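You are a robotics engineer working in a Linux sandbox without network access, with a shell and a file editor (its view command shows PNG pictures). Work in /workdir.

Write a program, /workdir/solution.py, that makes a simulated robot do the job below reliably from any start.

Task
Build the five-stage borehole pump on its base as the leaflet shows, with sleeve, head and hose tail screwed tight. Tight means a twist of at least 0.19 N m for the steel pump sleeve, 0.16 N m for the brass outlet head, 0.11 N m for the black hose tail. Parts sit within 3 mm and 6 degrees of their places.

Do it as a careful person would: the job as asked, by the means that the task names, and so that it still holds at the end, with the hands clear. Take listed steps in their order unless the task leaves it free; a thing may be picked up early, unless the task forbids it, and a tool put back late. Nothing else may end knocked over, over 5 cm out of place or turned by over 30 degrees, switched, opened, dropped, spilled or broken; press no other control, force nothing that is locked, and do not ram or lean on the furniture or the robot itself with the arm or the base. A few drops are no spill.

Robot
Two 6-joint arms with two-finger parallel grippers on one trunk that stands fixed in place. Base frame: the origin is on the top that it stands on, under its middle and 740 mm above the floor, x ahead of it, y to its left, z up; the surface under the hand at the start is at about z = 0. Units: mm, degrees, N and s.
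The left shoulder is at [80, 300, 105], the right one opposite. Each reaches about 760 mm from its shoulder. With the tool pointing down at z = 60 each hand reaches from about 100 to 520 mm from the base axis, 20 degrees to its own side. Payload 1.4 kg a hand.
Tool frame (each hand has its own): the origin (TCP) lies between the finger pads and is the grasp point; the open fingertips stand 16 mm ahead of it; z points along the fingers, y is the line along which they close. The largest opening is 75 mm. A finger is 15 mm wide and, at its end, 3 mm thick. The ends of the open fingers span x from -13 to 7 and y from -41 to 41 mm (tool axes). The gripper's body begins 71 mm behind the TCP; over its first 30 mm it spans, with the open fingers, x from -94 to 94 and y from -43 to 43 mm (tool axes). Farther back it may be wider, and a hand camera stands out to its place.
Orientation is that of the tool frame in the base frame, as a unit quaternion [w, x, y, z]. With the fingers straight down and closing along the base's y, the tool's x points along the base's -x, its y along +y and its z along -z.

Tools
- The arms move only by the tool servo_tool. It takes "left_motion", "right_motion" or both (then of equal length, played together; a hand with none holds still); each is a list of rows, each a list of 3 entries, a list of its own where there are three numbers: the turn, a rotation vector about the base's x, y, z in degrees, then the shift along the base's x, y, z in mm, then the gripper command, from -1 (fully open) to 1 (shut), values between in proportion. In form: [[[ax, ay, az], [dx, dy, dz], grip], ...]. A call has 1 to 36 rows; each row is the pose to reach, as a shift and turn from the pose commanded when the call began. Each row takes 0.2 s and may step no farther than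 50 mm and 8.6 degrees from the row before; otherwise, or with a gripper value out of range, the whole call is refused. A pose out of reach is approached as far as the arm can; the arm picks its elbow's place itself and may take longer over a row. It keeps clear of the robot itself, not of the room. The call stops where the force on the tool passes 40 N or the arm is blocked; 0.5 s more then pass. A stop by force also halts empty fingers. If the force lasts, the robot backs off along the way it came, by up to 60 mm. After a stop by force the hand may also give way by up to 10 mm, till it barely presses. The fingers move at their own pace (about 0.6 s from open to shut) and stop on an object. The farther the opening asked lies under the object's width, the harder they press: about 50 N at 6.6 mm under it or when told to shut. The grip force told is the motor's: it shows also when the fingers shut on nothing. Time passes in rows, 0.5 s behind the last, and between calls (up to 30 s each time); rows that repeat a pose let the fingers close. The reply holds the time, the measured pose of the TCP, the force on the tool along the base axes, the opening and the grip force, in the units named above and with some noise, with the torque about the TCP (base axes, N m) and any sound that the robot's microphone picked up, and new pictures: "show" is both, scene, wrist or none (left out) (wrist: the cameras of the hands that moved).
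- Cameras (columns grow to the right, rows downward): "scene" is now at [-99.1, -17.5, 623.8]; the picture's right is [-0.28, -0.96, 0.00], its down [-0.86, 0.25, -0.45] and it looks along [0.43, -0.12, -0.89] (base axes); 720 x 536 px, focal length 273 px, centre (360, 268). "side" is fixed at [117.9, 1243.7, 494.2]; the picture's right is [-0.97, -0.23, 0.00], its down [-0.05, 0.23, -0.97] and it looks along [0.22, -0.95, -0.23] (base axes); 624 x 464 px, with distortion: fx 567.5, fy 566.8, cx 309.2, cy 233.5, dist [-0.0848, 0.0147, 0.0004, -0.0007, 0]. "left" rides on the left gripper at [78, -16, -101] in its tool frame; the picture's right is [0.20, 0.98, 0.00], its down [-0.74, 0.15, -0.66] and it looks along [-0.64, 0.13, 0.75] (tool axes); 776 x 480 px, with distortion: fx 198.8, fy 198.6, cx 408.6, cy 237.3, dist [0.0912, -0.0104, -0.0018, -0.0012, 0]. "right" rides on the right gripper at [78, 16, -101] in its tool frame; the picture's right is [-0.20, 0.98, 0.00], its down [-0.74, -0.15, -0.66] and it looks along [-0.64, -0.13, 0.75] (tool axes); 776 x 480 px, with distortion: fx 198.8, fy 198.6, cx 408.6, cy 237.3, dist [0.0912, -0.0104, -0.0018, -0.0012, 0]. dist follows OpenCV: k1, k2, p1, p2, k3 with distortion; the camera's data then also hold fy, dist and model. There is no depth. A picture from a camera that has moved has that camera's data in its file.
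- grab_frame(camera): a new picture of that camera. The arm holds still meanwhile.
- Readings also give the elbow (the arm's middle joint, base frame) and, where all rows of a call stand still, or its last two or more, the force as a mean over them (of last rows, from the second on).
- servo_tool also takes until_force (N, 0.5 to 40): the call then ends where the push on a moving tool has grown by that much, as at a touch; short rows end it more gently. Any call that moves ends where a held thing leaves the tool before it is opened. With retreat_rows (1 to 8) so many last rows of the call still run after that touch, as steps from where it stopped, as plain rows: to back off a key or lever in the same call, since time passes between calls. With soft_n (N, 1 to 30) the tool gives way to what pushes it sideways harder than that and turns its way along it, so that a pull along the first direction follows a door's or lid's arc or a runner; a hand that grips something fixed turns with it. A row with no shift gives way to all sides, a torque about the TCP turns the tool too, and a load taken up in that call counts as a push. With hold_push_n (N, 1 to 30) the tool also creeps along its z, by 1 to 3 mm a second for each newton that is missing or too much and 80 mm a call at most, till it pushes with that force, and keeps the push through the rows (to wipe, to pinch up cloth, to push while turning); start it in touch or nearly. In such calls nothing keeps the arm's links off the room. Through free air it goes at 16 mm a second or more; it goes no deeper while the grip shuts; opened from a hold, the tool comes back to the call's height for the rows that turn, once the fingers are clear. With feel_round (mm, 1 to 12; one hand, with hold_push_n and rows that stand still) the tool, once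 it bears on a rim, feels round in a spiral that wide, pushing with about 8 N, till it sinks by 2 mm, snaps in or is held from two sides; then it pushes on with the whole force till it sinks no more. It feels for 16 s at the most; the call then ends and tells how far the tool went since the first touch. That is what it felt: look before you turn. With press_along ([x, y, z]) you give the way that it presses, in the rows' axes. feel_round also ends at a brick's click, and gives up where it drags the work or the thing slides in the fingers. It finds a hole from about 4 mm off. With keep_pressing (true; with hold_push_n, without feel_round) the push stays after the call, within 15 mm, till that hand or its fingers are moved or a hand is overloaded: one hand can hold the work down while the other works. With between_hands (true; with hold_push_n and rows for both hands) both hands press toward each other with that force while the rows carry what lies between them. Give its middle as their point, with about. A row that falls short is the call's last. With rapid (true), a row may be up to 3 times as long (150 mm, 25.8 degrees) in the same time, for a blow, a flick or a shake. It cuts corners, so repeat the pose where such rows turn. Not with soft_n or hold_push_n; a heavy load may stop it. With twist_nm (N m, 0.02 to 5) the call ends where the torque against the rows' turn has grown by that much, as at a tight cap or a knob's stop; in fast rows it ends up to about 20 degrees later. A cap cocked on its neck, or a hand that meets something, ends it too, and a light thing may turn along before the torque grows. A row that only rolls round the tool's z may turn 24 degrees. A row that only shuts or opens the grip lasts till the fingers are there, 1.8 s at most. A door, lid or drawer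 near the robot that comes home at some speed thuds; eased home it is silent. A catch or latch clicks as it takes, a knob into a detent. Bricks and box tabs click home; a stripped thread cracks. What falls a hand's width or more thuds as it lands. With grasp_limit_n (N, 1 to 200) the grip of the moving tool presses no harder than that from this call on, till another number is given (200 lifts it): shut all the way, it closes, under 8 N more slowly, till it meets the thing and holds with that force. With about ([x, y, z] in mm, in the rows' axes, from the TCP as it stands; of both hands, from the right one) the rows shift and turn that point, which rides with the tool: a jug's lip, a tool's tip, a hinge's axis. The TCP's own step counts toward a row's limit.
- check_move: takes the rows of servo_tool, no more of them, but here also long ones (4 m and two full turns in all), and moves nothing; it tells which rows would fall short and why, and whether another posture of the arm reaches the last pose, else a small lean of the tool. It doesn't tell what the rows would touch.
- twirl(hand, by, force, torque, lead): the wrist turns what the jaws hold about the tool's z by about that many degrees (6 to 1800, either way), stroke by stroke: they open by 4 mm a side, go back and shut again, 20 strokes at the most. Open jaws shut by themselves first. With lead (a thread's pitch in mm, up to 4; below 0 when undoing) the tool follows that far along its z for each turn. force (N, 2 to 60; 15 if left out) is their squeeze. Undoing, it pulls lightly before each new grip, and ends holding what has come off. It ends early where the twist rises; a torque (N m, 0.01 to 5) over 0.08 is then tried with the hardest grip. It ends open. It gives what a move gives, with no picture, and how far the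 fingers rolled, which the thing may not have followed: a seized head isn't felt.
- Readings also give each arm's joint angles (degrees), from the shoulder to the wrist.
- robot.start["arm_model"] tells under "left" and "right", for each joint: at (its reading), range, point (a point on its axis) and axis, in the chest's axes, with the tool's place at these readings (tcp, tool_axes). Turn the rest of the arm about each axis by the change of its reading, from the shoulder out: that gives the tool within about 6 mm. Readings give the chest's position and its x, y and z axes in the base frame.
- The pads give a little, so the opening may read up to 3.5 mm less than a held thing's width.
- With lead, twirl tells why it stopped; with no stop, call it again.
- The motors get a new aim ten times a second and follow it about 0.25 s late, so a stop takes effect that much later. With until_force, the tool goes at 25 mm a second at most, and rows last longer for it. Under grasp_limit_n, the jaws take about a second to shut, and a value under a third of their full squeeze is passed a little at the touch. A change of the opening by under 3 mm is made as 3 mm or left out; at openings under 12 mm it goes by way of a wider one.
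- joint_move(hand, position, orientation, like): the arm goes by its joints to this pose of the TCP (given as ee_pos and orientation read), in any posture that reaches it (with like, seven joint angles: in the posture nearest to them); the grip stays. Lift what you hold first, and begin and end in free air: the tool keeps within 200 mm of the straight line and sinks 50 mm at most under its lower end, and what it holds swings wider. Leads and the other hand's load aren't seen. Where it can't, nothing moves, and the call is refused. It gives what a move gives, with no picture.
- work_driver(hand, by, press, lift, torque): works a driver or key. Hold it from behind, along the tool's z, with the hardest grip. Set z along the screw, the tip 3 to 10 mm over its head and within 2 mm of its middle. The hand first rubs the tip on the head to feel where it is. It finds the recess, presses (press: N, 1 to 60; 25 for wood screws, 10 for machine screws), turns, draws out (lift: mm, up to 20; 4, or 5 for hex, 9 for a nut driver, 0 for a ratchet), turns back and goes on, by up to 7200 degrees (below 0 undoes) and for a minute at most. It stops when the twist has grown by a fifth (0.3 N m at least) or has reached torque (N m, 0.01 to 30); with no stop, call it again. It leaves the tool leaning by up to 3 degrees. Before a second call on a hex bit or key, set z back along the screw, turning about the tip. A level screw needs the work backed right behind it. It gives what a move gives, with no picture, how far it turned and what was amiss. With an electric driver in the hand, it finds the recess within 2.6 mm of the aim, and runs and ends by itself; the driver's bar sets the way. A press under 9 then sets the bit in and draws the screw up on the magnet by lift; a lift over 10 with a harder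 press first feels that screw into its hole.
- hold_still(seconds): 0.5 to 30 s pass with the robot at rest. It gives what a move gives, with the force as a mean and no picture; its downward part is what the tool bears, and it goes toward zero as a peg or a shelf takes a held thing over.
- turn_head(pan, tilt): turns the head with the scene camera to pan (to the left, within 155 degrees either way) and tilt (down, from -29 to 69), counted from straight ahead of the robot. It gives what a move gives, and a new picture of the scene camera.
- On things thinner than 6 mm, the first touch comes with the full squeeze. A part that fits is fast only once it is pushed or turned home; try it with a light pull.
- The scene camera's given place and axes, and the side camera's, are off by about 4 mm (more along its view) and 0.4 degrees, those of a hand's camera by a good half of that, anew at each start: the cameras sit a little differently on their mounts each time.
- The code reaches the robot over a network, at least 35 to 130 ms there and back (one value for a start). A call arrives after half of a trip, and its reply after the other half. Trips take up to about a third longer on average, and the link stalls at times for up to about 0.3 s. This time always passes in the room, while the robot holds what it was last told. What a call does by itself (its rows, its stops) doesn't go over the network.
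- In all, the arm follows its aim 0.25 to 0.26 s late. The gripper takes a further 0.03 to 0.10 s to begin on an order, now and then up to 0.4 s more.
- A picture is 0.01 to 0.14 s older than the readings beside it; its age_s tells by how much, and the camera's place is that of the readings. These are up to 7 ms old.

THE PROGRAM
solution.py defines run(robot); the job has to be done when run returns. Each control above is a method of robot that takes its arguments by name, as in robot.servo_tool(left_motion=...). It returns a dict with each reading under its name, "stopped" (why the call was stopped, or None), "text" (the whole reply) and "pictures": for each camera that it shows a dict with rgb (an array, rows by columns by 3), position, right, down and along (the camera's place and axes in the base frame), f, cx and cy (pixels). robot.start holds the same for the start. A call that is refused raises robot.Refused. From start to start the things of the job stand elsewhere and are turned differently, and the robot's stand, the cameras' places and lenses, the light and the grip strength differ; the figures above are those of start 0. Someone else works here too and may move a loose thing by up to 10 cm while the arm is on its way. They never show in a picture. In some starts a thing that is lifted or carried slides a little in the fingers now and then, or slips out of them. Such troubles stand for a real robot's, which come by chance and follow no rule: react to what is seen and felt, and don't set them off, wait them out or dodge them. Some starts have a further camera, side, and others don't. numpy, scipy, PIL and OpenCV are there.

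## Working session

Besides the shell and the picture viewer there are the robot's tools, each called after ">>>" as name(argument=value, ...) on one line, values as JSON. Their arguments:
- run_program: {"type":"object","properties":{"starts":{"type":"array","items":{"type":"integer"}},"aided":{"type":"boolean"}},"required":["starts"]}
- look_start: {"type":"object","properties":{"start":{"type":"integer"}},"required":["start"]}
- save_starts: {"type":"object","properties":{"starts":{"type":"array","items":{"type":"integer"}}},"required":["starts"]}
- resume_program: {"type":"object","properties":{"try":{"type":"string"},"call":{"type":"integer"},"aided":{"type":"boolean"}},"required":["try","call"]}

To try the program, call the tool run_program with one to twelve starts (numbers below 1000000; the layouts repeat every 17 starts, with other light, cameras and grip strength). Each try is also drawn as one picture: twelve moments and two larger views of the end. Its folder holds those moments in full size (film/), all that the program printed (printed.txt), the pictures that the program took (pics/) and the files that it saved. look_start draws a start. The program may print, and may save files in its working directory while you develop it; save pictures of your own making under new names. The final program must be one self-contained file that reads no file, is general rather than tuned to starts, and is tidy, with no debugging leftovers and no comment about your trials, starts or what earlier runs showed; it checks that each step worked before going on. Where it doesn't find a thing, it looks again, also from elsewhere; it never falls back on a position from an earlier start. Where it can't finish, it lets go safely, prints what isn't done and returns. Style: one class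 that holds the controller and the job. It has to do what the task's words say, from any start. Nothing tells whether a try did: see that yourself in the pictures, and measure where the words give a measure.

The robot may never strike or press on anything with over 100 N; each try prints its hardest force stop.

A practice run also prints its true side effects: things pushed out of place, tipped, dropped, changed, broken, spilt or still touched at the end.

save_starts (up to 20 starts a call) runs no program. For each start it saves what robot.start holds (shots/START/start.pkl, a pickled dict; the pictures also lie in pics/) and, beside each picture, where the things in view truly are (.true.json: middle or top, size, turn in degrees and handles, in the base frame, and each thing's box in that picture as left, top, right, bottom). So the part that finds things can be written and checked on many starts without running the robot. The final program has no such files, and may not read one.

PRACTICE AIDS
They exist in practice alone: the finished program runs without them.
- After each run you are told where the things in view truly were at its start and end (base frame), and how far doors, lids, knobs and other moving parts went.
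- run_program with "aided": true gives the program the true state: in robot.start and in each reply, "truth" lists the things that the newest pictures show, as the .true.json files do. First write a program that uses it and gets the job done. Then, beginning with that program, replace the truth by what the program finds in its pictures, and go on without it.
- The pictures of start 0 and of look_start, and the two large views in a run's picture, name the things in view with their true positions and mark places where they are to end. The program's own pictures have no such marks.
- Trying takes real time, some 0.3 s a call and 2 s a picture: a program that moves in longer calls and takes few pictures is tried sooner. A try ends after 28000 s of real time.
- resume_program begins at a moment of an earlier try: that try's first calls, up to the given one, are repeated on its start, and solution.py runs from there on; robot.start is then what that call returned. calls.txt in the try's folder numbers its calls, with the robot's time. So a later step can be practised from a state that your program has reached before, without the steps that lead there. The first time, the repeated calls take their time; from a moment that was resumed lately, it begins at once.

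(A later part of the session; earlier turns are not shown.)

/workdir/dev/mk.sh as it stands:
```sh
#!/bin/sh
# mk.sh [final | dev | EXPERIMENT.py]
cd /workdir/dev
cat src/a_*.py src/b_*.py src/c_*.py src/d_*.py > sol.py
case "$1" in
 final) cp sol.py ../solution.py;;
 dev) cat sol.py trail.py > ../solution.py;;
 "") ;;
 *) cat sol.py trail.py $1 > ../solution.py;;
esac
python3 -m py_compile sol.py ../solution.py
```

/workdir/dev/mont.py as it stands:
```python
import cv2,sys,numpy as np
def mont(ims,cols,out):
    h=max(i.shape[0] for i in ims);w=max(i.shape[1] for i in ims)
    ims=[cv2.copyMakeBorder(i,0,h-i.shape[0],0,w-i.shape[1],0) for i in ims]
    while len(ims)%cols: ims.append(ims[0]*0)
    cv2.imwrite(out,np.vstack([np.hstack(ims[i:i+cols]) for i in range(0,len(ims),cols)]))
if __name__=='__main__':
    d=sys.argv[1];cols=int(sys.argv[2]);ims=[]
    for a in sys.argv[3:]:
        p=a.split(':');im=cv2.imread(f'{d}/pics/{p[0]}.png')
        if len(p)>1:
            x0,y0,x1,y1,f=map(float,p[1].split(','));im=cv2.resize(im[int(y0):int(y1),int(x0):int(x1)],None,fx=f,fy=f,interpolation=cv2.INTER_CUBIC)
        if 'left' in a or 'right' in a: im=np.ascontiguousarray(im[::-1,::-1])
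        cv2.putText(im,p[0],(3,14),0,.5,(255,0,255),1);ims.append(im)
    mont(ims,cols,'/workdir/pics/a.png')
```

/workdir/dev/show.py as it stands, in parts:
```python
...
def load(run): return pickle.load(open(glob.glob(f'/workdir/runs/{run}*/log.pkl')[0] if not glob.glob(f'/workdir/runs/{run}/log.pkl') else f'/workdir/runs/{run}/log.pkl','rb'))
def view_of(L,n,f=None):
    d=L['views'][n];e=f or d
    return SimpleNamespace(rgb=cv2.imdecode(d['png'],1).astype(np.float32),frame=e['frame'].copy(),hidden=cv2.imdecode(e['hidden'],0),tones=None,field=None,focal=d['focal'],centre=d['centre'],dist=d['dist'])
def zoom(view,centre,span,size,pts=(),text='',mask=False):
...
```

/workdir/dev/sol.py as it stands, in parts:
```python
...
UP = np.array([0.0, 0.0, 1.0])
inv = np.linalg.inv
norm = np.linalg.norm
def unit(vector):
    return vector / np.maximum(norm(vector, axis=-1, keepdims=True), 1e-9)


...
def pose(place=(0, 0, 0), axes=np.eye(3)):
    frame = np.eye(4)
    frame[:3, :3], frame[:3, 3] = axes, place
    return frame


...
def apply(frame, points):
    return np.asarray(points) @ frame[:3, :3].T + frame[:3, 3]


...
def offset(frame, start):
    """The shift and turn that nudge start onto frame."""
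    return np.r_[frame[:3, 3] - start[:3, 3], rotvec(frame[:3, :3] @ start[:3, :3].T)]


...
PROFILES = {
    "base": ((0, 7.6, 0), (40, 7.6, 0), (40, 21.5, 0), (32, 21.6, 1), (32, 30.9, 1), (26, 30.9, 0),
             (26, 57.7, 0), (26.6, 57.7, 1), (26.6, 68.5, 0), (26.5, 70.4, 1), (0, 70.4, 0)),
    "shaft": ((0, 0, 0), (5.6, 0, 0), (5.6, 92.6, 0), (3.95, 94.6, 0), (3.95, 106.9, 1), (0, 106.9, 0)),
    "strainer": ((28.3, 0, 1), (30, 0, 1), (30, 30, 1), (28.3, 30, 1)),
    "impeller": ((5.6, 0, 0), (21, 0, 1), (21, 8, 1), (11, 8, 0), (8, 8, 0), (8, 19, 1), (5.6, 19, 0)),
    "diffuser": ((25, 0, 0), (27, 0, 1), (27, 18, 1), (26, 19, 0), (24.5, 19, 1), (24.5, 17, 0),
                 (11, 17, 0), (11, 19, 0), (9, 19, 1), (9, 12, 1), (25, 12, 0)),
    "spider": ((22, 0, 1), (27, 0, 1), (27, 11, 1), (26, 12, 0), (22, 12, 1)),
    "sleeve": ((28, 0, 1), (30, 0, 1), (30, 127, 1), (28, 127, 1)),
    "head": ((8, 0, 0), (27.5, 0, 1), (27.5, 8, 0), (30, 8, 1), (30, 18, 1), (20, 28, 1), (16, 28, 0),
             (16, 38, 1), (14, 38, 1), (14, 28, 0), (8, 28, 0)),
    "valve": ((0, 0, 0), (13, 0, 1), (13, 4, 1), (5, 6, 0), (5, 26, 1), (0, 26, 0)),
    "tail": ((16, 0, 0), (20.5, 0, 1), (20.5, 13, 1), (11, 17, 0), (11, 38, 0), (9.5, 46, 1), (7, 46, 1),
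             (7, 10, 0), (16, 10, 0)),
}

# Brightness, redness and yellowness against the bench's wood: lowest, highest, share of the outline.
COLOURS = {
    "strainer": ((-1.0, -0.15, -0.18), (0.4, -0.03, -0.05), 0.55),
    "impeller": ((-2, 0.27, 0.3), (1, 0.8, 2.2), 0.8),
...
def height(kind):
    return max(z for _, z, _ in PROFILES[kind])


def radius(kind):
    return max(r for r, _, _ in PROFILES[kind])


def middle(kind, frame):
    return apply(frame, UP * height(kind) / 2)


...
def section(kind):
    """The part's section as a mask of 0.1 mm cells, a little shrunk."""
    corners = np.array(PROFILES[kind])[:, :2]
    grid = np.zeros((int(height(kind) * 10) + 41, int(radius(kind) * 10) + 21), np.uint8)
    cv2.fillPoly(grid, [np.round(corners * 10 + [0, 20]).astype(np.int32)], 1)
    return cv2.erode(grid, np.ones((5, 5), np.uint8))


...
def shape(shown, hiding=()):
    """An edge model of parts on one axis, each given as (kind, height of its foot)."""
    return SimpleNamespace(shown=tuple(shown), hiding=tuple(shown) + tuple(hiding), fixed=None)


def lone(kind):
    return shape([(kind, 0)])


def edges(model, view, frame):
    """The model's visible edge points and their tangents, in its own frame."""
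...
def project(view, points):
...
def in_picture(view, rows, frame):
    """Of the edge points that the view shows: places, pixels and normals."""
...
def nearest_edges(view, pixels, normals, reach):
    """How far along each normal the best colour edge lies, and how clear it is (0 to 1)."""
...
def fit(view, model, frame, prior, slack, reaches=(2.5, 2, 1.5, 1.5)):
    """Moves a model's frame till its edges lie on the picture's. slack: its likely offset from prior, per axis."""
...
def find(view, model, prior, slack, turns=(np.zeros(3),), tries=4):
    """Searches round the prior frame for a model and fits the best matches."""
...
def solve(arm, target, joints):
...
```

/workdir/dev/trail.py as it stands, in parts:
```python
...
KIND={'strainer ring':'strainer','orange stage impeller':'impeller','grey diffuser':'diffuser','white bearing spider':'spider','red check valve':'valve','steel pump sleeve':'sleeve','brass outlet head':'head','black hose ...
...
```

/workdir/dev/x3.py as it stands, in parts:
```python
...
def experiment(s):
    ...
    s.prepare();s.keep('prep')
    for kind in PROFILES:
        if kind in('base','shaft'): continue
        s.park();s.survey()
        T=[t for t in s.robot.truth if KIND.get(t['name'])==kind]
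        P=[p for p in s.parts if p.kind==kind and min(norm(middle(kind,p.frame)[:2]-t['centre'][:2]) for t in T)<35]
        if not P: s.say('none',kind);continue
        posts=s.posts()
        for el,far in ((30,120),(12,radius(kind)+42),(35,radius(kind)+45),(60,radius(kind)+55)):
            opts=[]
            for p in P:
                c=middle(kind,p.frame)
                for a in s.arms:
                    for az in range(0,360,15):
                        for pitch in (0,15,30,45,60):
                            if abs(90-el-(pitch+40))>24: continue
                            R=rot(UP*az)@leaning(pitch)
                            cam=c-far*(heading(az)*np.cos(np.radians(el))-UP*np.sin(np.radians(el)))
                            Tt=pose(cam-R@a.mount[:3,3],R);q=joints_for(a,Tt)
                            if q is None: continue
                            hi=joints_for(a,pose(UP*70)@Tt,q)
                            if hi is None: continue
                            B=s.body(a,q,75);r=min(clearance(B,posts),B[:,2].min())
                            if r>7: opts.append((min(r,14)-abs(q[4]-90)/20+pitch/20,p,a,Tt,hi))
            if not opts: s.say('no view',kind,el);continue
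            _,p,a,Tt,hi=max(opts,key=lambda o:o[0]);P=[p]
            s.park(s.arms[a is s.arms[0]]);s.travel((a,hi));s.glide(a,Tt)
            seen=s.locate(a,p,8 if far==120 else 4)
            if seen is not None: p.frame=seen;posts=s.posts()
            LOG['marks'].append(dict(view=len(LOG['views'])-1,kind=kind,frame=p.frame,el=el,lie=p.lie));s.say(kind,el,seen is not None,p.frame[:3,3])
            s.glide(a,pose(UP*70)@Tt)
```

```bash
cd /workdir/dev; cut -c1-150 ../runs/010_start4/out.txt; cut -c1-150 ../runs/010_start9/out.txt; python3 - <<'E'
from show import *
L=load('009_start8')
for i,v in enumerate(L['views'][:10]):
    T=[t for t in v['truth'] or [] if 'sleeve' in t['name']]
    print(i,v['cam'],v['call'],v['frame'][:3,3],T and T[0]['centre'])
for i,(n,k,o) in enumerate(L['calls'][:18]):
    if n=='servo_tool': print(i+1,o['clock'],o['left_ee_pos'],o['left_force'])
d,_=pickle.load(open('/workdir/runs/009_start8/state_prep.pkl','rb'))
print([(p.kind,middle(p.kind,p.frame).round(),p.lie,round(p.score,2)) for p in d['parts'] if p.kind in('sleeve','spider')],d['base'][:3,3],[(a.offsets,a.shift) for a in d['arms']])
E
```

```text
[31 67s] kept prep
[32 67s] no view strainer 30
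[32 67s] no view strainer 12
[32 67s] no view strainer 35
[32 67s] no view strainer 60
[33 67s] no view impeller 30
[33 67s] no view impeller 12
[33 67s] no view impeller 35
[33 67s] no view impeller 60
[34 67s] no view diffuser 30
[34 67s] no view diffuser 12
[34 67s] no view diffuser 35
[34 67s] no view diffuser 60
[35 67s] no view spider 30
[35 67s] no view spider 12
[35 67s] no view spider 35
[35 67s] no view spider 60
[36 67s] no view sleeve 30
[36 67s] no view sleeve 12
[36 67s] no view sleeve 35
[36 67s] no view sleeve 60
[37 67s] no view head 30
[40 104s] head 12 False [ 449.55 -316.83    0.  ]
[41 107s] no view head 35
[41 107s] no view head 60
[46 119s] valve 30 True [ 164.05 -433.64    1.94]
[47 122s] no view valve 12
[47 122s] no view valve 35
[47 122s] no view valve 60
[49 126s] no view tail 30
[52 136s] tail 12 False [ 505.25 -463.37    0.  ]
[53 138s] no view tail 35
[53 138s] no view tail 60
real 133 cpu 61
[31 66s] kept prep
[32 66s] no view strainer 30
[32 66s] no view strainer 12
[32 66s] no view strainer 35
[32 66s] no view strainer 60
[33 66s] no view impeller 30
[33 66s] no view impeller 12
[33 66s] no view impeller 35
[33 66s] no view impeller 60
[34 66s] no view diffuser 30
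[34 66s] no view diffuser 12
[34 66s] no view diffuser 35
[34 66s] no view diffuser 60
[35 66s] no view spider 30
[35 66s] no view spider 12
[35 66s] no view spider 35
[35 66s] no view spider 60
[36 66s] no view sleeve 30
[39 100s] sleeve 12 False [244.38 -49.2   30.  ]
[40 102s] no view sleeve 35
[40 102s] no view sleeve 60
[42 109s] no view head 30
[45 121s] head 12 False [ 196.3  -255.84    0.  ]
[46 124s] no view head 35
[46 124s] no view head 60
[51 140s] valve 30 False [ 381.   -261.69    0.  ]
[52 142s] no view valve 12
[52 142s] no view valve 35
[52 142s] no view valve 60
[54 146s] no view tail 30
[57 155s] tail 12 False [ 488.   -331.36    0.  ]
[58 157s] no view tail 35
[58 157s] no view tail 60
real 139 cpu 59
0 left 2 [148.13 308.92 316.66] [418.0, 75.0, 30.0]
1 right 3 [ 145.66 -311.44  318.54] [418.0, 75.0, 30.0]
2 scene 5 [-86.1  -0.  634.9] [418.0, 75.0, 30.0]
3 left 7 [167.61 160.91 215.08] [418.0, 75.0, 30.0]
4 left 9 [326.8  177.49 150.5 ] [453.0, 160.0, 30.0]
5 left 11 [161.53   3.84 150.9 ] [453.0, 160.0, 30.0]
6 left 13 [137.11 191.72 121.89] [453.0, 160.0, 30.0]
7 left 15 [224.32 110.87  99.03] [453.0, 160.0, 30.0]
8 left 17 [221.21 107.68 237.96] [453.0, 160.0, 30.0]
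9 right 20 [ 156.54 -184.63  215.31] [453.0, 160.0, 30.0]
1 3.7 [260.1, 357.8, 357.2] [0.5, -0.1, 1.6]
6 13.2 [262.7, 85.3, 164.4] [0.7, 0.7, 0.2]
8 19.2 [362.7, 50.3, 135.4] [-1.5, 1.1, -0.6]
10 27.9 [287.7, -4.7, 129.5] [1.0, -1.3, 0.4]
12 30.8 [231.9, 113.6, 80.8] [1.5, -1.9, 0.5]
14 33.8 [324.2, 28.0, 111.4] [-1.5, 1.2, 0.0]
16 36.9 [318.3, 32.7, 198.0] [-0.5, 1.2, -2.0]
18 41.2 [258.4, 353.1, 360.8] [-0.2, -0.1, 0.2]
[('sleeve', array([418.,  69.,  30.]), 160, 1.4), ('spider', array([445., 226.,   6.]), 'up', 1.55)] [372.75 -22.51   0.  ] [(array([ 0.62, -0.12,  0.49,  0.35,  1.6 ,  0.34]), array([ 4.42, -1.7 ,  0.  ])), (array([-1.44, -0.73,  1.17,  0.09, -1.83,  0.56]), array([ 0.96, -0.46,  0.  ]))]
```

```bash
cd /workdir/dev; python3 - <<'E'
from show import *
L=load('009_start8')
n,k,o=L['calls'][7];p0=np.array(L['calls'][5][2]['left_ee_pos'])
print(np.array([p0+r[1] for r in k['left_motion']]).round().tolist())
E
sed -i 's/>24: continue/>43: continue/; s/((30,120),(12,radius(kind)+42),(35,radius(kind)+45),(60,radius(kind)+55))/((40,135),(15,radius(kind)+42),(32,radius(kind)+45),(55,radius(kind)+60))/; s/8 if far==120/9 if far==135/; s/for pitch in (0,15,30,45,60)/for pitch in (0,12,24,36,48,60,70)/; s/range(0,360,15)/range(-100,101,20)/' x3.py; ./mk.sh x3.py
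```

```text
[[276.0, 77.0, 168.0], [291.0, 69.0, 173.0], [306.0, 63.0, 167.0], [322.0, 57.0, 162.0], [338.0, 53.0, 156.0], [356.0, 50.0, 152.0], [368.0, 48.0, 149.0], [374.0, 47.0, 147.0], [374.0, 47.0, 147.0]]
```

>>> run_program(starts=[4,3], aided=true)

```text
start 4: the program ran to its end; ended at 337 s after 146 calls; force stops 0; side effects: none; picture: runs/011_start4/film.png
truly, at the start (base frame, mm): strainer ring middle [409.0, 316.0, 15.0], turned -162.0 degrees; orange stage impeller middle [578.0, 189.0, 9.0], turned -116.0 degrees; grey diffuser middle [217.0, -202.0, 10.0], turned 84.0 degrees; orange stage impeller middle [180.0, 165.0, 9.0], turned 54.0 degrees; grey diffuser middle [273.0, -349.0, 10.0], turned 25.0 degrees; orange stage impeller middle [296.0, 116.0, 9.0], turned 118.0 degrees; grey diffuser middle [414.0, -220.0, 10.0], turned 155.0 degrees; orange stage impeller middle [374.0, 198.0, 9.0], turned -33.0 degrees; grey diffuser middle [473.0, -93.0, 10.0], turned 120.0 degrees; orange stage impeller middle [407.0, 126.0, 9.0], turned 164.0 degrees; grey diffuser middle [408.0, -475.0, 10.0], turned 143.0 degrees; white bearing spider middle [285.0, -21.0, 6.0], turned -96.0 degrees; red check valve middle [162.0, -434.0, 13.0], turned 41.0 degrees; steel pump sleeve middle [398.0, 28.0, 64.0], turned -76.0 degrees; brass outlet head middle [444.0, -318.0, 19.0], turned 27.0 degrees; black hose tail middle [497.0, -464.0, 23.0], turned -48.0 degrees
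truly, at the end (base frame, mm): strainer ring middle [409.0, 316.0, 15.0], turned -162.0 degrees; orange stage impeller middle [578.0, 189.0, 9.0], turned -116.0 degrees; grey diffuser middle [217.0, -202.0, 10.0], turned 84.0 degrees; orange stage impeller middle [180.0, 165.0, 9.0], turned 54.0 degrees; grey diffuser middle [273.0, -349.0, 10.0], turned 25.0 degrees; orange stage impeller middle [296.0, 116.0, 9.0], turned 118.0 degrees; grey diffuser middle [414.0, -220.0, 10.0], turned 155.0 degrees; orange stage impeller middle [374.0, 198.0, 9.0], turned -33.0 degrees; grey diffuser middle [473.0, -93.0, 10.0], turned 120.0 degrees; orange stage impeller middle [407.0, 126.0, 9.0], turned 164.0 degrees; grey diffuser middle [408.0, -475.0, 10.0], turned 143.0 degrees; white bearing spider middle [285.0, -21.0, 6.0], turned -96.0 degrees; red check valve middle [162.0, -434.0, 13.0], turned 41.0 degrees; steel pump sleeve middle [398.0, 28.0, 64.0], turned -76.0 degrees; brass outlet head middle [444.0, -318.0, 19.0], turned 27.0 degrees; black hose tail middle [497.0, -464.0, 23.0], turned -48.0 degrees

start 3: the program ran to its end; ended at 332 s after 155 calls; force stops 0; side effects: none; picture: runs/011_start3/film.png
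truly, at the start (base frame, mm): strainer ring middle [345.0, 435.0, 15.0], turned -51.0 degrees; orange stage impeller middle [180.0, 3.0, 9.0], turned 101.0 degrees; grey diffuser middle [480.0, -197.0, 10.0], turned 80.0 degrees; orange stage impeller middle [274.0, 155.0, 9.0], turned -3.0 degrees; grey diffuser middle [384.0, -242.0, 10.0], turned -163.0 degrees; orange stage impeller middle [515.0, 158.0, 9.0], turned 142.0 degrees; grey diffuser middle [223.0, -110.0, 10.0], turned -56.0 degrees; orange stage impeller middle [523.0, 239.0, 9.0], turned -172.0 degrees; grey diffuser middle [482.0, -464.0, 10.0], turned 4.0 degrees; orange stage impeller middle [490.0, 65.0, 9.0], turned 157.0 degrees; grey diffuser middle [510.0, -314.0, 10.0], turned -106.0 degrees; white bearing spider middle [620.0, 324.0, 6.0], turned 96.0 degrees; red check valve middle [347.0, -316.0, 13.0], turned -41.0 degrees; steel pump sleeve middle [323.0, 277.0, 30.0], turned -140.0 degrees; brass outlet head middle [479.0, -89.0, 19.0], turned 168.0 degrees; black hose tail middle [259.0, -405.0, 23.0], turned -79.0 degrees
truly, at the end (base frame, mm): strainer ring middle [345.0, 435.0, 15.0], turned -51.0 degrees; orange stage impeller middle [180.0, 3.0, 9.0], turned 101.0 degrees; grey diffuser middle [480.0, -197.0, 10.0], turned 80.0 degrees; orange stage impeller middle [274.0, 155.0, 9.0], turned -3.0 degrees; grey diffuser middle [384.0, -242.0, 10.0], turned -163.0 degrees; orange stage impeller middle [515.0, 158.0, 9.0], turned 142.0 degrees; grey diffuser middle [223.0, -110.0, 10.0], turned -56.0 degrees; orange stage impeller middle [523.0, 239.0, 9.0], turned -172.0 degrees; grey diffuser middle [482.0, -464.0, 10.0], turned 4.0 degrees; orange stage impeller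 middle [490.0, 65.0, 9.0], turned 157.0 degrees; grey diffuser middle [510.0, -314.0, 10.0], turned -106.0 degrees; white bearing spider middle [620.0, 324.0, 6.0], turned 96.0 degrees; red check valve middle [347.0, -316.0, 13.0], turned -41.0 degrees; steel pump sleeve middle [323.0, 277.0, 30.0], turned -140.0 degrees; brass outlet head middle [479.0, -89.0, 19.0], turned 168.0 degrees; black hose tail middle [259.0, -405.0, 23.0], turned -79.0 degrees
```

```bash
cd /workdir/dev; cat > t23.py <<'E'
from show import *
ims=[]
for kind in sys.argv[1].split(','):
  for n in sys.argv[2:]:
    L=load(n)
    for m in L['marks']:
        if m['kind']!=kind or m['el']==40: continue
        v=view_of(L,m['view']);c=middle(m['kind'],m['frame'])
        ims.append(zoom(v,c,max(2*radius(kind),height(kind))*1.35,400,(),f"{n[-1]} v{m['view']} {m['el']}"))
mont(ims,4,'/workdir/pics/a.png')
E
grep -h -v "no view" ../runs/011_start{3,4}/out.txt | cut -c1-90 | awk '{printf "%s %s %s; ",$3,$4,$5}'; python3 t23.py head,tail,valve 011_start3 011_start4
```

```text
kept prep ; strainer 40 True; strainer 15 True; strainer 32 True; strainer 55 True; impeller 40 True; impeller 32 True; impeller 55 False; diffuser 40 True; diffuser 32 True; diffuser 55 False; spider 40 True; spider 32 True; sleeve 40 True; sleeve 15 True; sleeve 32 True; sleeve 55 True; head 40 False; head 15 True; head 32 False; head 55 True; valve 40 True; valve 32 False; valve 55 False; tail 40 False; tail 15 False; tail 32 False; tail 55 False; cpu 64 ; kept prep ; strainer 40 True; strainer 55 True; impeller 40 True; impeller 32 False; impeller 55 True; diffuser 40 True; diffuser 32 False; diffuser 55 False; spider 40 True; spider 32 True; spider 55 True; sleeve 32 False; sleeve 55 True; head 40 False; head 15 True; head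 32 False; head 55 False; valve 40 True; valve 32 True; valve 55 False; tail 40 True; tail 15 True; tail 32 True; tail 55 True; cpu 70 ; 
```

View /workdir/pics/a.png

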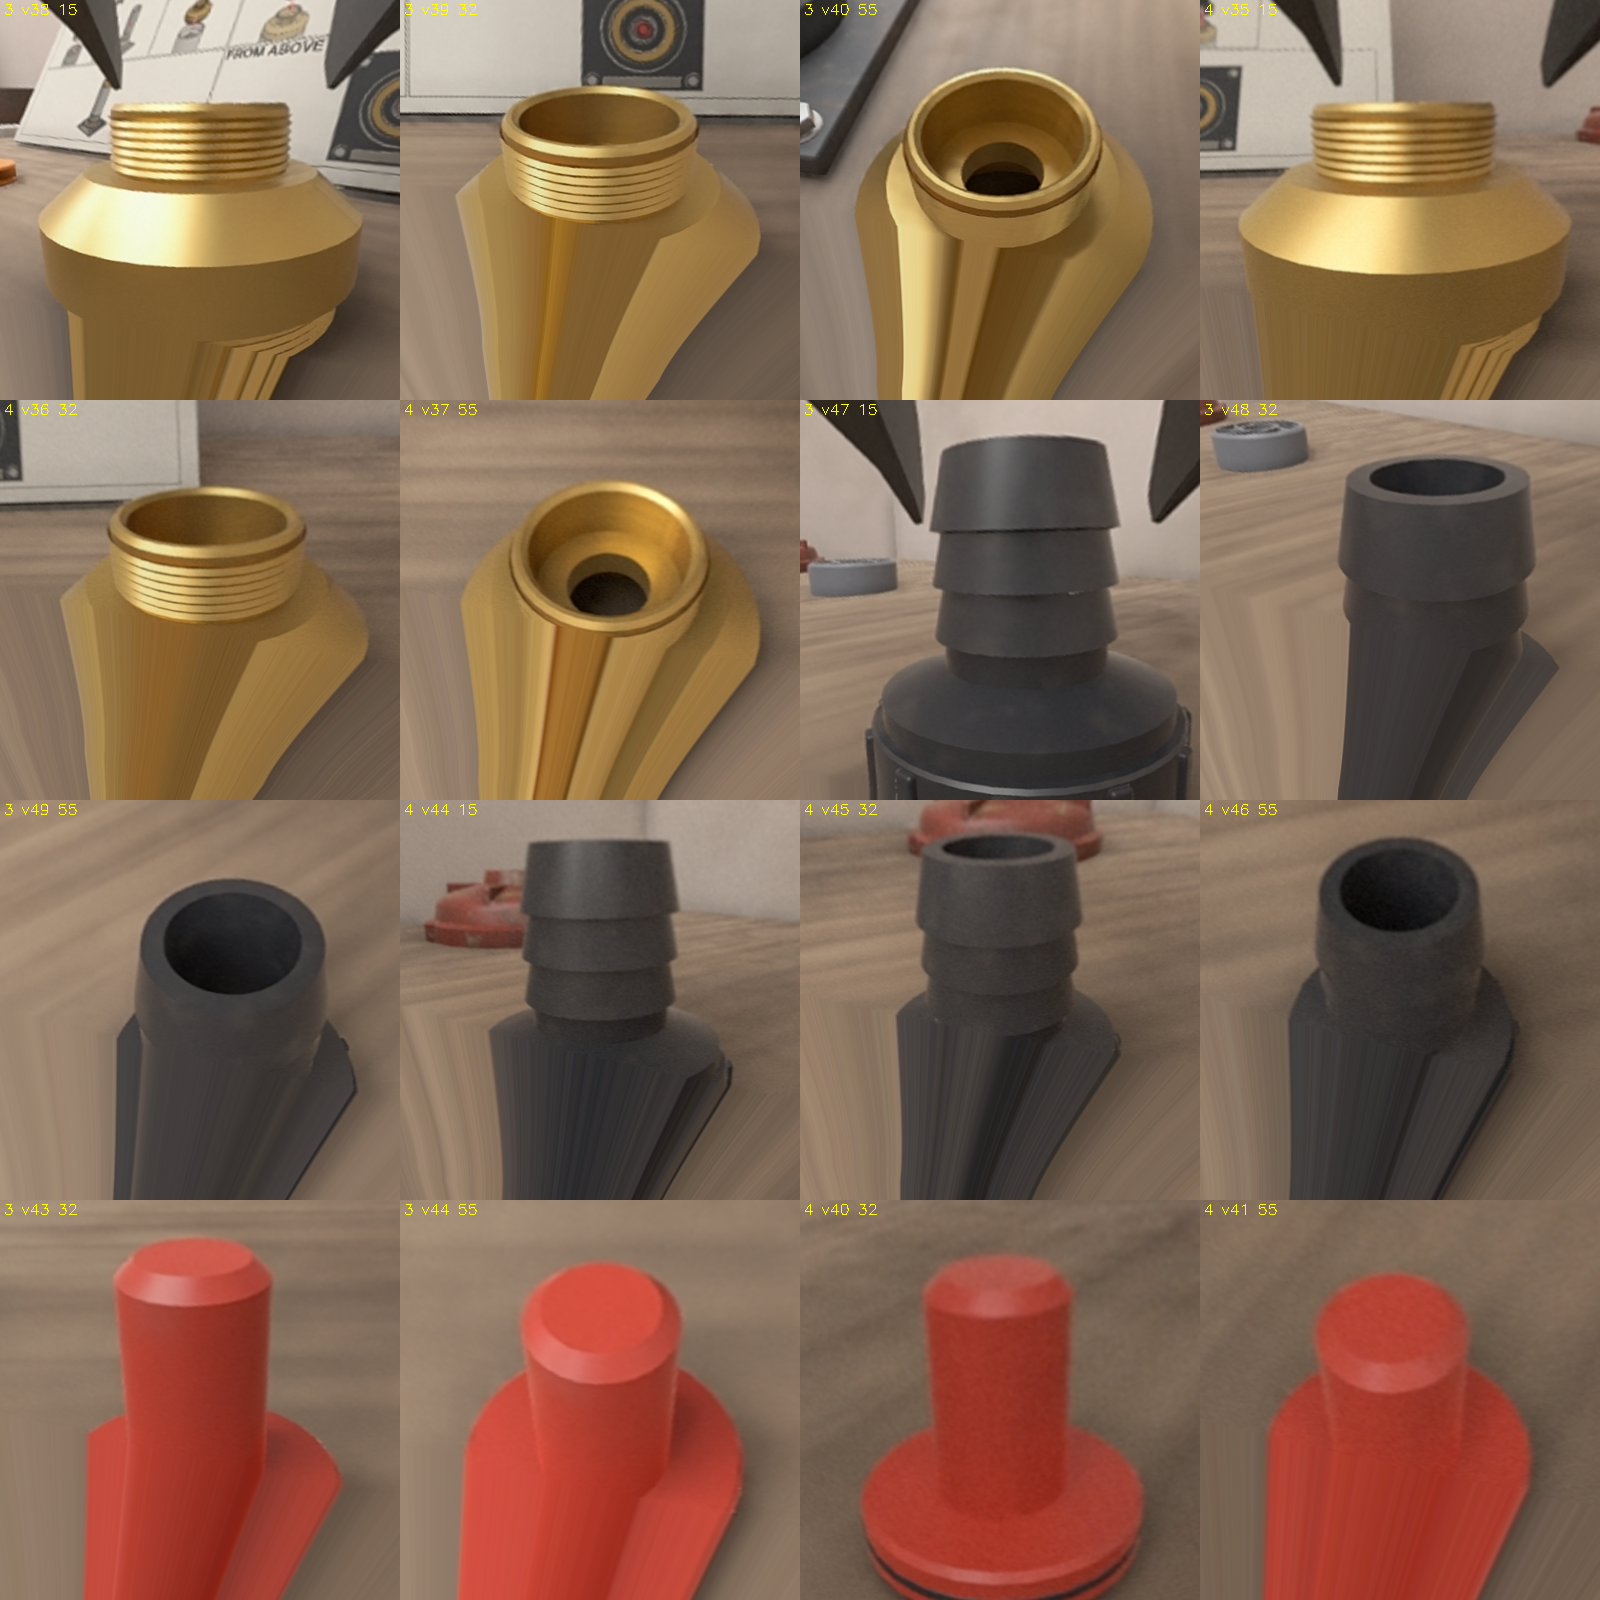

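```bash
cd /workdir/dev; cat > t23.py <<'E'
from show import *
ims=[]
Ls={n:load('011_start'+n) for n in '34'}
for it in sys.argv[3:]:
    n,kind,el=it.split(':');L=Ls[n]
    for m in L['marks']:
        if m['kind']!=kind or m['el']!=int(el): continue
        v=view_of(L,m['view']);c=middle(m['kind'],m['frame'])
        ims.append(zoom(v,c,max(2*radius(kind),height(kind))*1.3,int(sys.argv[2]),(),f"{n[-1]} v{m['view']} {m['el']}"))
mont(ims,int(sys.argv[1]),'/workdir/pics/a.png')
E
python3 t23.py 5 330 3:head:40 3:tail:40 3:valve:40 3:impeller:40 3:impeller:32 4:impeller:55 3:diffuser:40 3:diffuser:32 3:spider:40 3:spider:32 3:strainer:40 3:strainer:15 3:sleeve:40 3:sleeve:15 4:sleeve:55
```

```text
(no output)
```

View /workdir/pics/a.png

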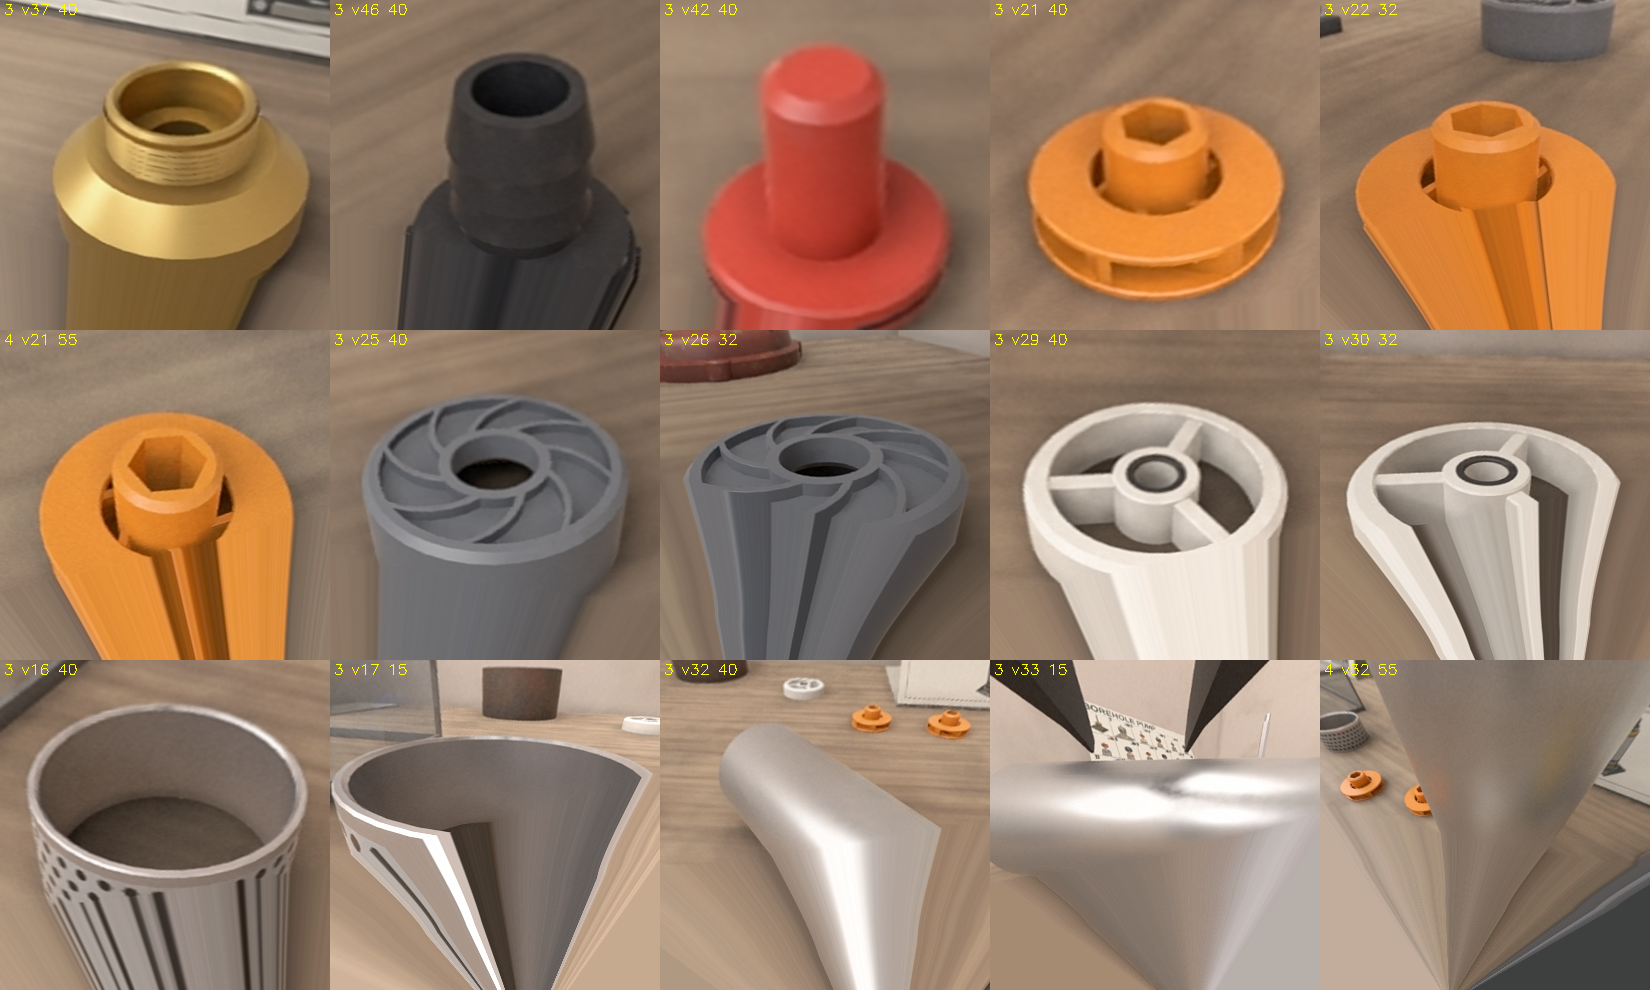

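```bash
cd /workdir/dev; python3 - <<'E'
p='src/a_geometry.py';s=open(p).read()
a=s.index('    "strainer": ((28.3');b=s.index('}\n\n# Brightness')
s=s[:a]+'''    "strainer": ((28.3, 0, 1), (30, 0, 1), (30, 30, 1), (28.3, 30, 1)),
    "impeller": ((5.8, 0, 0), (20, 0.5, 0), (21, 0.5, 1), (21, 8, 1), (10.7, 8, 1), (10.7, 5, 0), (8, 5, 0), (8, 17.6, 1),
                 (6.8, 18.8, 0), (5.8, 18.8, 0)),
    "diffuser": ((24.5, 0, 0), (27, 0, 1), (27, 17.8, 1), (25.8, 19, 0), (24.5, 19, 1), (24.5, 17, 0),
                 (11, 17, 0), (11, 19, 0), (8.8, 19, 1), (8.8, 12, 0), (24.5, 12, 0)),
    "spider": ((22.5, 0, 1), (27, 0, 1), (27, 11, 1), (26, 12, 0), (22.5, 12, 1)),
    "sleeve": ((28, 0, 1), (30, 0, 1), (30, 127, 1), (28, 127, 1)),
    "head": ((8, 0, 0), (27.5, 0, 1), (27.5, 10, 0), (30, 10, 1), (30, 19, 1), (21, 27, 1), (16.3, 27, 0),
             (16.5, 37, 0), (15.5, 38, 1), (14, 38, 1), (14, 27, 0), (8, 27, 0)),
    "valve": ((0, 0, 0), (12, 0, 0), (13, 3, 1), (13, 6, 1), (12.3, 7, 0), (6, 7, 0), (6, 24.8, 1), (4.8, 26, 0), (0, 26, 0)),
    "tail": ((17, 0, 0), (20.8, 0, 1), (20.8, 12, 1), (19.3, 12, 0), (19.3, 16, 1), (10, 20, 0), (10, 22, 0), (11, 22, 0), (10, 30, 0),
             (11, 30, 0), (10, 38, 0), (11, 38, 0), (10, 46, 1), (7.5, 46, 1), (7.5, 14, 0), (17, 11, 0)),
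'''+s[b:]
open(p,'w').write(s)
E
./mk.sh
cat > dims.py <<'E'
"""dims.py KIND FIT(0/1) RUN... : fits a profile to logged views and draws overlays"""
from show import *
import sol
kind=sys.argv[1];doit=int(sys.argv[2]);items=[]
for run in sys.argv[3:]:
    run,*only=run.split(':');L=load(run);seen=set()
    for f in L['finds']:
        m=f['model']
        if m.fixed is None and len(m.shown)==1 and m.shown[0][0]==kind and (f['view'] not in seen) and (not only or str(f['view']) in only):
            seen.add(f['view']);v=view_of(L,f['view'],f);P=f['prior']@pose(UP*m.shown[0][1])
            items.append(SimpleNamespace(v=v,prior=P,tag=f"{run[:3]}.{run.split('start')[1]} v{f['view']}",sl=max(f['slack'][0],3)))
def reset(pr): sol.PROFILES[kind]=tuple((float(r),float(z),int(e)) for r,z,e in pr);sol.section.cache_clear()
for it in items:
    it.slack=[it.sl,it.sl,3,1,1,1 if kind=='sleeve' else .01];it.res=find(it.v,lone(kind),it.prior,it.slack,tries=10)
good=[it for it in items if it.res.score>.3]
P0=np.array(PROFILES[kind],float);P=P0.copy();n=len(P)
# tie equal neighbours
ids=np.arange(2*n).reshape(n,2)
for c in (0,1):
    for i in range(1,n):
        if P[i,c]==P[i-1,c]: ids[i,c]=ids[i-1,c]
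sig=np.ones((n,2))*.7;sig[P[:,0]==0,0]=.001;sig[P[:,1]==0,1]=.001;sig[P[:,0]==P[:,0].max(),0]=.08;sig[P[:,1]==P[:,1].max(),1]=.2
for rnd in range(6*doit):
    H=np.zeros((2*n,2*n));g=np.zeros(2*n)
    for it in good:
        it.res=fit(it.v,lone(kind),it.res.frame,it.prior,it.slack);F=it.res.frame
        pts,px,nm=in_picture(it.v,edges(lone(kind),it.v,F),F);gap,cl=nearest_edges(it.v,px,nm,3 if rnd<2 else 1.8)
        pull=((project(it.v,pts+.01*np.eye(3)[:,None])-px)*nm).sum(2).T/.01
        Jp=np.c_[pull,np.radians(np.cross(pts-F[:3,3],pull))];loc=apply(inv(F),pts);rz=np.c_[norm(loc[:,:2],axis=1),loc[:,2]]
        A,B=P[:-1,:2],P[1:,:2];t=np.clip(((rz[:,None]-A)*(B-A)).sum(2)/np.maximum(((B-A)**2).sum(1),1e-9),0,1)
        k=norm(A+t[...,None]*(B-A)-rz[:,None],axis=2).argmin(1);t=t[np.arange(len(k)),k]
        dr=(pull*(unit(loc*[1,1,0])@F[:3,:3].T)).sum(1);dz=pull@F[:3,2];Jd=np.zeros((len(k),2*n))
        for kk,w in((k,1-t),(k+1,t)):
            np.add.at(Jd,(np.arange(len(k)),ids[kk,0]),w*dr);np.add.at(Jd,(np.arange(len(k)),ids[kk,1]),w*dz)
        w=cl/(1+(gap/(2 if rnd<2 else 1))**2)**2;S=np.diag(1/np.array(it.slack)**2)
        Hpp=Jp.T@(w[:,None]*Jp)+S;Hpd=Jp.T@(w[:,None]*Jd);gp=Jp.T@(w*gap)-S@offset(F,it.prior)
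        H+=Jd.T@(w[:,None]*Jd)-Hpd.T@inv(Hpp)@Hpd;g+=Jd.T@(w*gap)-Hpd.T@inv(Hpp)@gp
    W=np.full(2*n,1e-6);d=np.zeros(2*n);np.maximum.at(W,ids.ravel(),8/sig.ravel()**2);d[ids.ravel()]=(P-P0)[:,:2].ravel()
    st=np.linalg.solve(H+np.diag(W),g-W*d);P[:,:2]+=st[ids];reset(P)
if doit: print(f'    "{kind}": ('+', '.join(f'({round(r,1):g}, {round(z,1)+0:g}, {int(e)})' for r,z,e in P)+'),')
ims=[]
for it in items:
    r=fit(it.v,lone(kind),it.res.frame,it.prior,it.slack);F=r.frame
    print(it.tag,round(it.res.score,2),round(r.score,2),offset(F,it.prior).round(1),'z',F[2,3].round(1),end=' | ')
    ims.append(zoom(it.v,middle(kind,F),max(2*radius(kind),height(kind))*1.3,300,[in_picture(it.v,edges(lone(kind),it.v,F),F)[0]],f'{it.tag} {r.score:.2f}',True))
print()
mont(ims[:12],6,f'/workdir/pics/d_{kind}.png')
E
export OMP_NUM_THREADS=1
(python3 dims.py head 1 010_start4 010_start9 011_start3 011_start4; python3 dims.py valve 1 009_start7 010_start4 011_start3 011_start4 ) > /tmp/o1 &
python3 dims.py tail 1 009_start8 010_start4 010_start9 011_start3 011_start4 > /tmp/o2; wait; cat /tmp/o1 /tmp/o2 | cut -c1-900; python3 -c "
import cv2,numpy as np
I=[cv2.imread(f'/workdir/pics/d_{k}.png') for k in('head','valve','tail')];W=max(i.shape[1] for i in I)
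cv2.imwrite('/workdir/pics/a.png',np.vstack([np.pad(i,((0,0),(0,W-i.shape[1]),(0,0))) for i in I]))"
```

```text
    "head": ((8, 0, 0), (27.2, 0, 1), (27.2, 9.7, 0), (30, 9.7, 1), (30, 18.9, 1), (21.1, 27, 1), (16.8, 27, 0), (16.6, 37, 0), (15.5, 38, 1), (14.7, 38, 1), (14.7, 27, 0), (8, 27, 0)),
010.4 v21 0.42 0.42 [-0.2 -3.1 -0.  -0.5 -0.2  0. ] z -0.0 | 010.9 v22 0.29 0.34 [ 0.6 -6.8  6.1  0.3  0.4 -0. ] z 6.1 | 011.3 v37 0.54 0.55 [ 2.1 -3.1 -0.3 -0.4  0.3 -0. ] z -0.3 | 011.3 v38 0.59 0.59 [ 1.8 -1.6  0.2 -0.4 -0.2  0. ] z 0.2 | 011.3 v39 0.54 0.55 [-1.8  0.4  0.4  0.4 -0.   0. ] z 0.6 | 011.3 v40 0.71 0.72 [ 2.5  1.4  2.4  0.8 -0.7  0. ] z 2.6 | 011.4 v34 0.39 0.38 [-1.4 -3.1 -0.  -0.7 -2.7 -0. ] z -0.0 | 011.4 v35 0.58 0.58 [-2.7 -2.6  0.3 -0.5  0.1 -0. ] z 0.3 | 011.4 v36 0.43 0.44 [-1.8 -1.2  0.1 -0.2 -0.2  0. ] z 0.4 | 011.4 v37 0.29 0.35 [-0.8 -1.5 -0.5  0.6  0.4  0. ] z -0.2 | 
    "valve": ((0, 0, 0), (11.7, 0, 0), (13, 3, 1), (13, 5.7, 1), (12.3, 7, 0), (6, 7, 0), (6, 24.9, 1), (4.8, 26, 0), (0, 26, 0)),
009.7 v16 0.78 0.78 [-2.6  3.1 -3.2 -0.2  0.4 -0. ] z -3.2 | 009.7 v17 0.77 0.77 [-2.1 -0.3 -0.7 -0.   0.7 -0. ] z 39.0 | 010.4 v23 0.51 0.5 [-4.2 -1.5 -0.7 -0.7  0.7  0. ] z -0.7 | 011.3 v42 0.78 0.78 [-3.9 -2.3 -3.9 -1.   0.5  0. ] z -3.9 | 011.3 v43 0.76 0.76 [-1.7  0.3  0.2 -0.5  0.6 -0. ] z -2.6 | 011.3 v44 0.8 0.8 [-1.7 -0.3  0.4 -0.3  0.7  0. ] z -2.4 | 011.4 v39 0.6 0.61 [-4.5 -1.5 -0.2 -0.3  0.2  0. ] z -0.2 | 011.4 v40 0.7 0.7 [-0.1 -0.6 -0.8 -0.6  0.5 -0. ] z -0.0 | 011.4 v41 0.67 0.67 [ 0.5  0.1 -2.3  0.2  0.2 -0. ] z -0.5 | 
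    "tail": ((17, 0, 0), (20.8, 0, 1), (20.8, 12.3, 1), (19.2, 12.3, 0), (19.2, 16, 1), (9.9, 19.9, 0), (9.9, 22.1, 0), (11.7, 22.1, 0), (10.4, 30.2, 0), (11.8, 30.2, 0), (10.2, 38.1, 0), (11.6, 38.1, 0), (10.1, 45.9, 1), (7.5, 45.9, 1), (7.5, 14, 0), (17, 11, 0)),
009.8 v16 0.45 0.46 [-2.7 -1.3 -1.  -0.9  0.5 -0. ] z -1.0 | 009.8 v17 0.43 0.43 [ 2.2 -3.  -0.4 -0.8  1.2 -0. ] z -0.2 | 009.8 v18 0.52 0.52 [ 2.4  0.5 -1.3 -0.9  2.6  0. ] z 48.0 | 010.4 v25 0.41 0.41 [-6.5 -3.9  0.7 -1.2 -0.6 -0. ] z 0.7 | 010.9 v26 0.41 0.42 [-3.9  0.7  0.3 -0.1 -0.5  0. ] z 0.3 | 011.3 v46 0.7 0.7 [-9.9  2.1  0.2 -1.1  1.  -0. ] z 0.2 | 011.3 v47 0.42 0.41 [-9.3  2.8 -2.5  1.2  2.4  0. ] z -2.5 | 011.3 v48 0.31 0.31 [-0.9 -2.  -3.   0.9 -1.4 -0. ] z -3.0 | 011.3 v49 0.22 0.23 [-7.8  0.3  0.3 -0.7  1.  -0. ] z 0.3 | 011.4 v43 0.5 0.5 [-6.8 -4.3  2.9 -0.6  0.1  0. ] z 2.9 | 011.4 v44 0.53 0.53 [ 3.  -0.1 -3.9 -2.  -1.5 -0. ] z 1.6 | 011.4 v45 0.59 0.59 [ 2.7 -2.5  0.7  0.5  0.5 -0. ] z 2.0 | 011.4 v46 0.52 0.52 [ 4.4 -0.2 -0.1  0.3 -0.1 -0. ] z 2.5 | 
```

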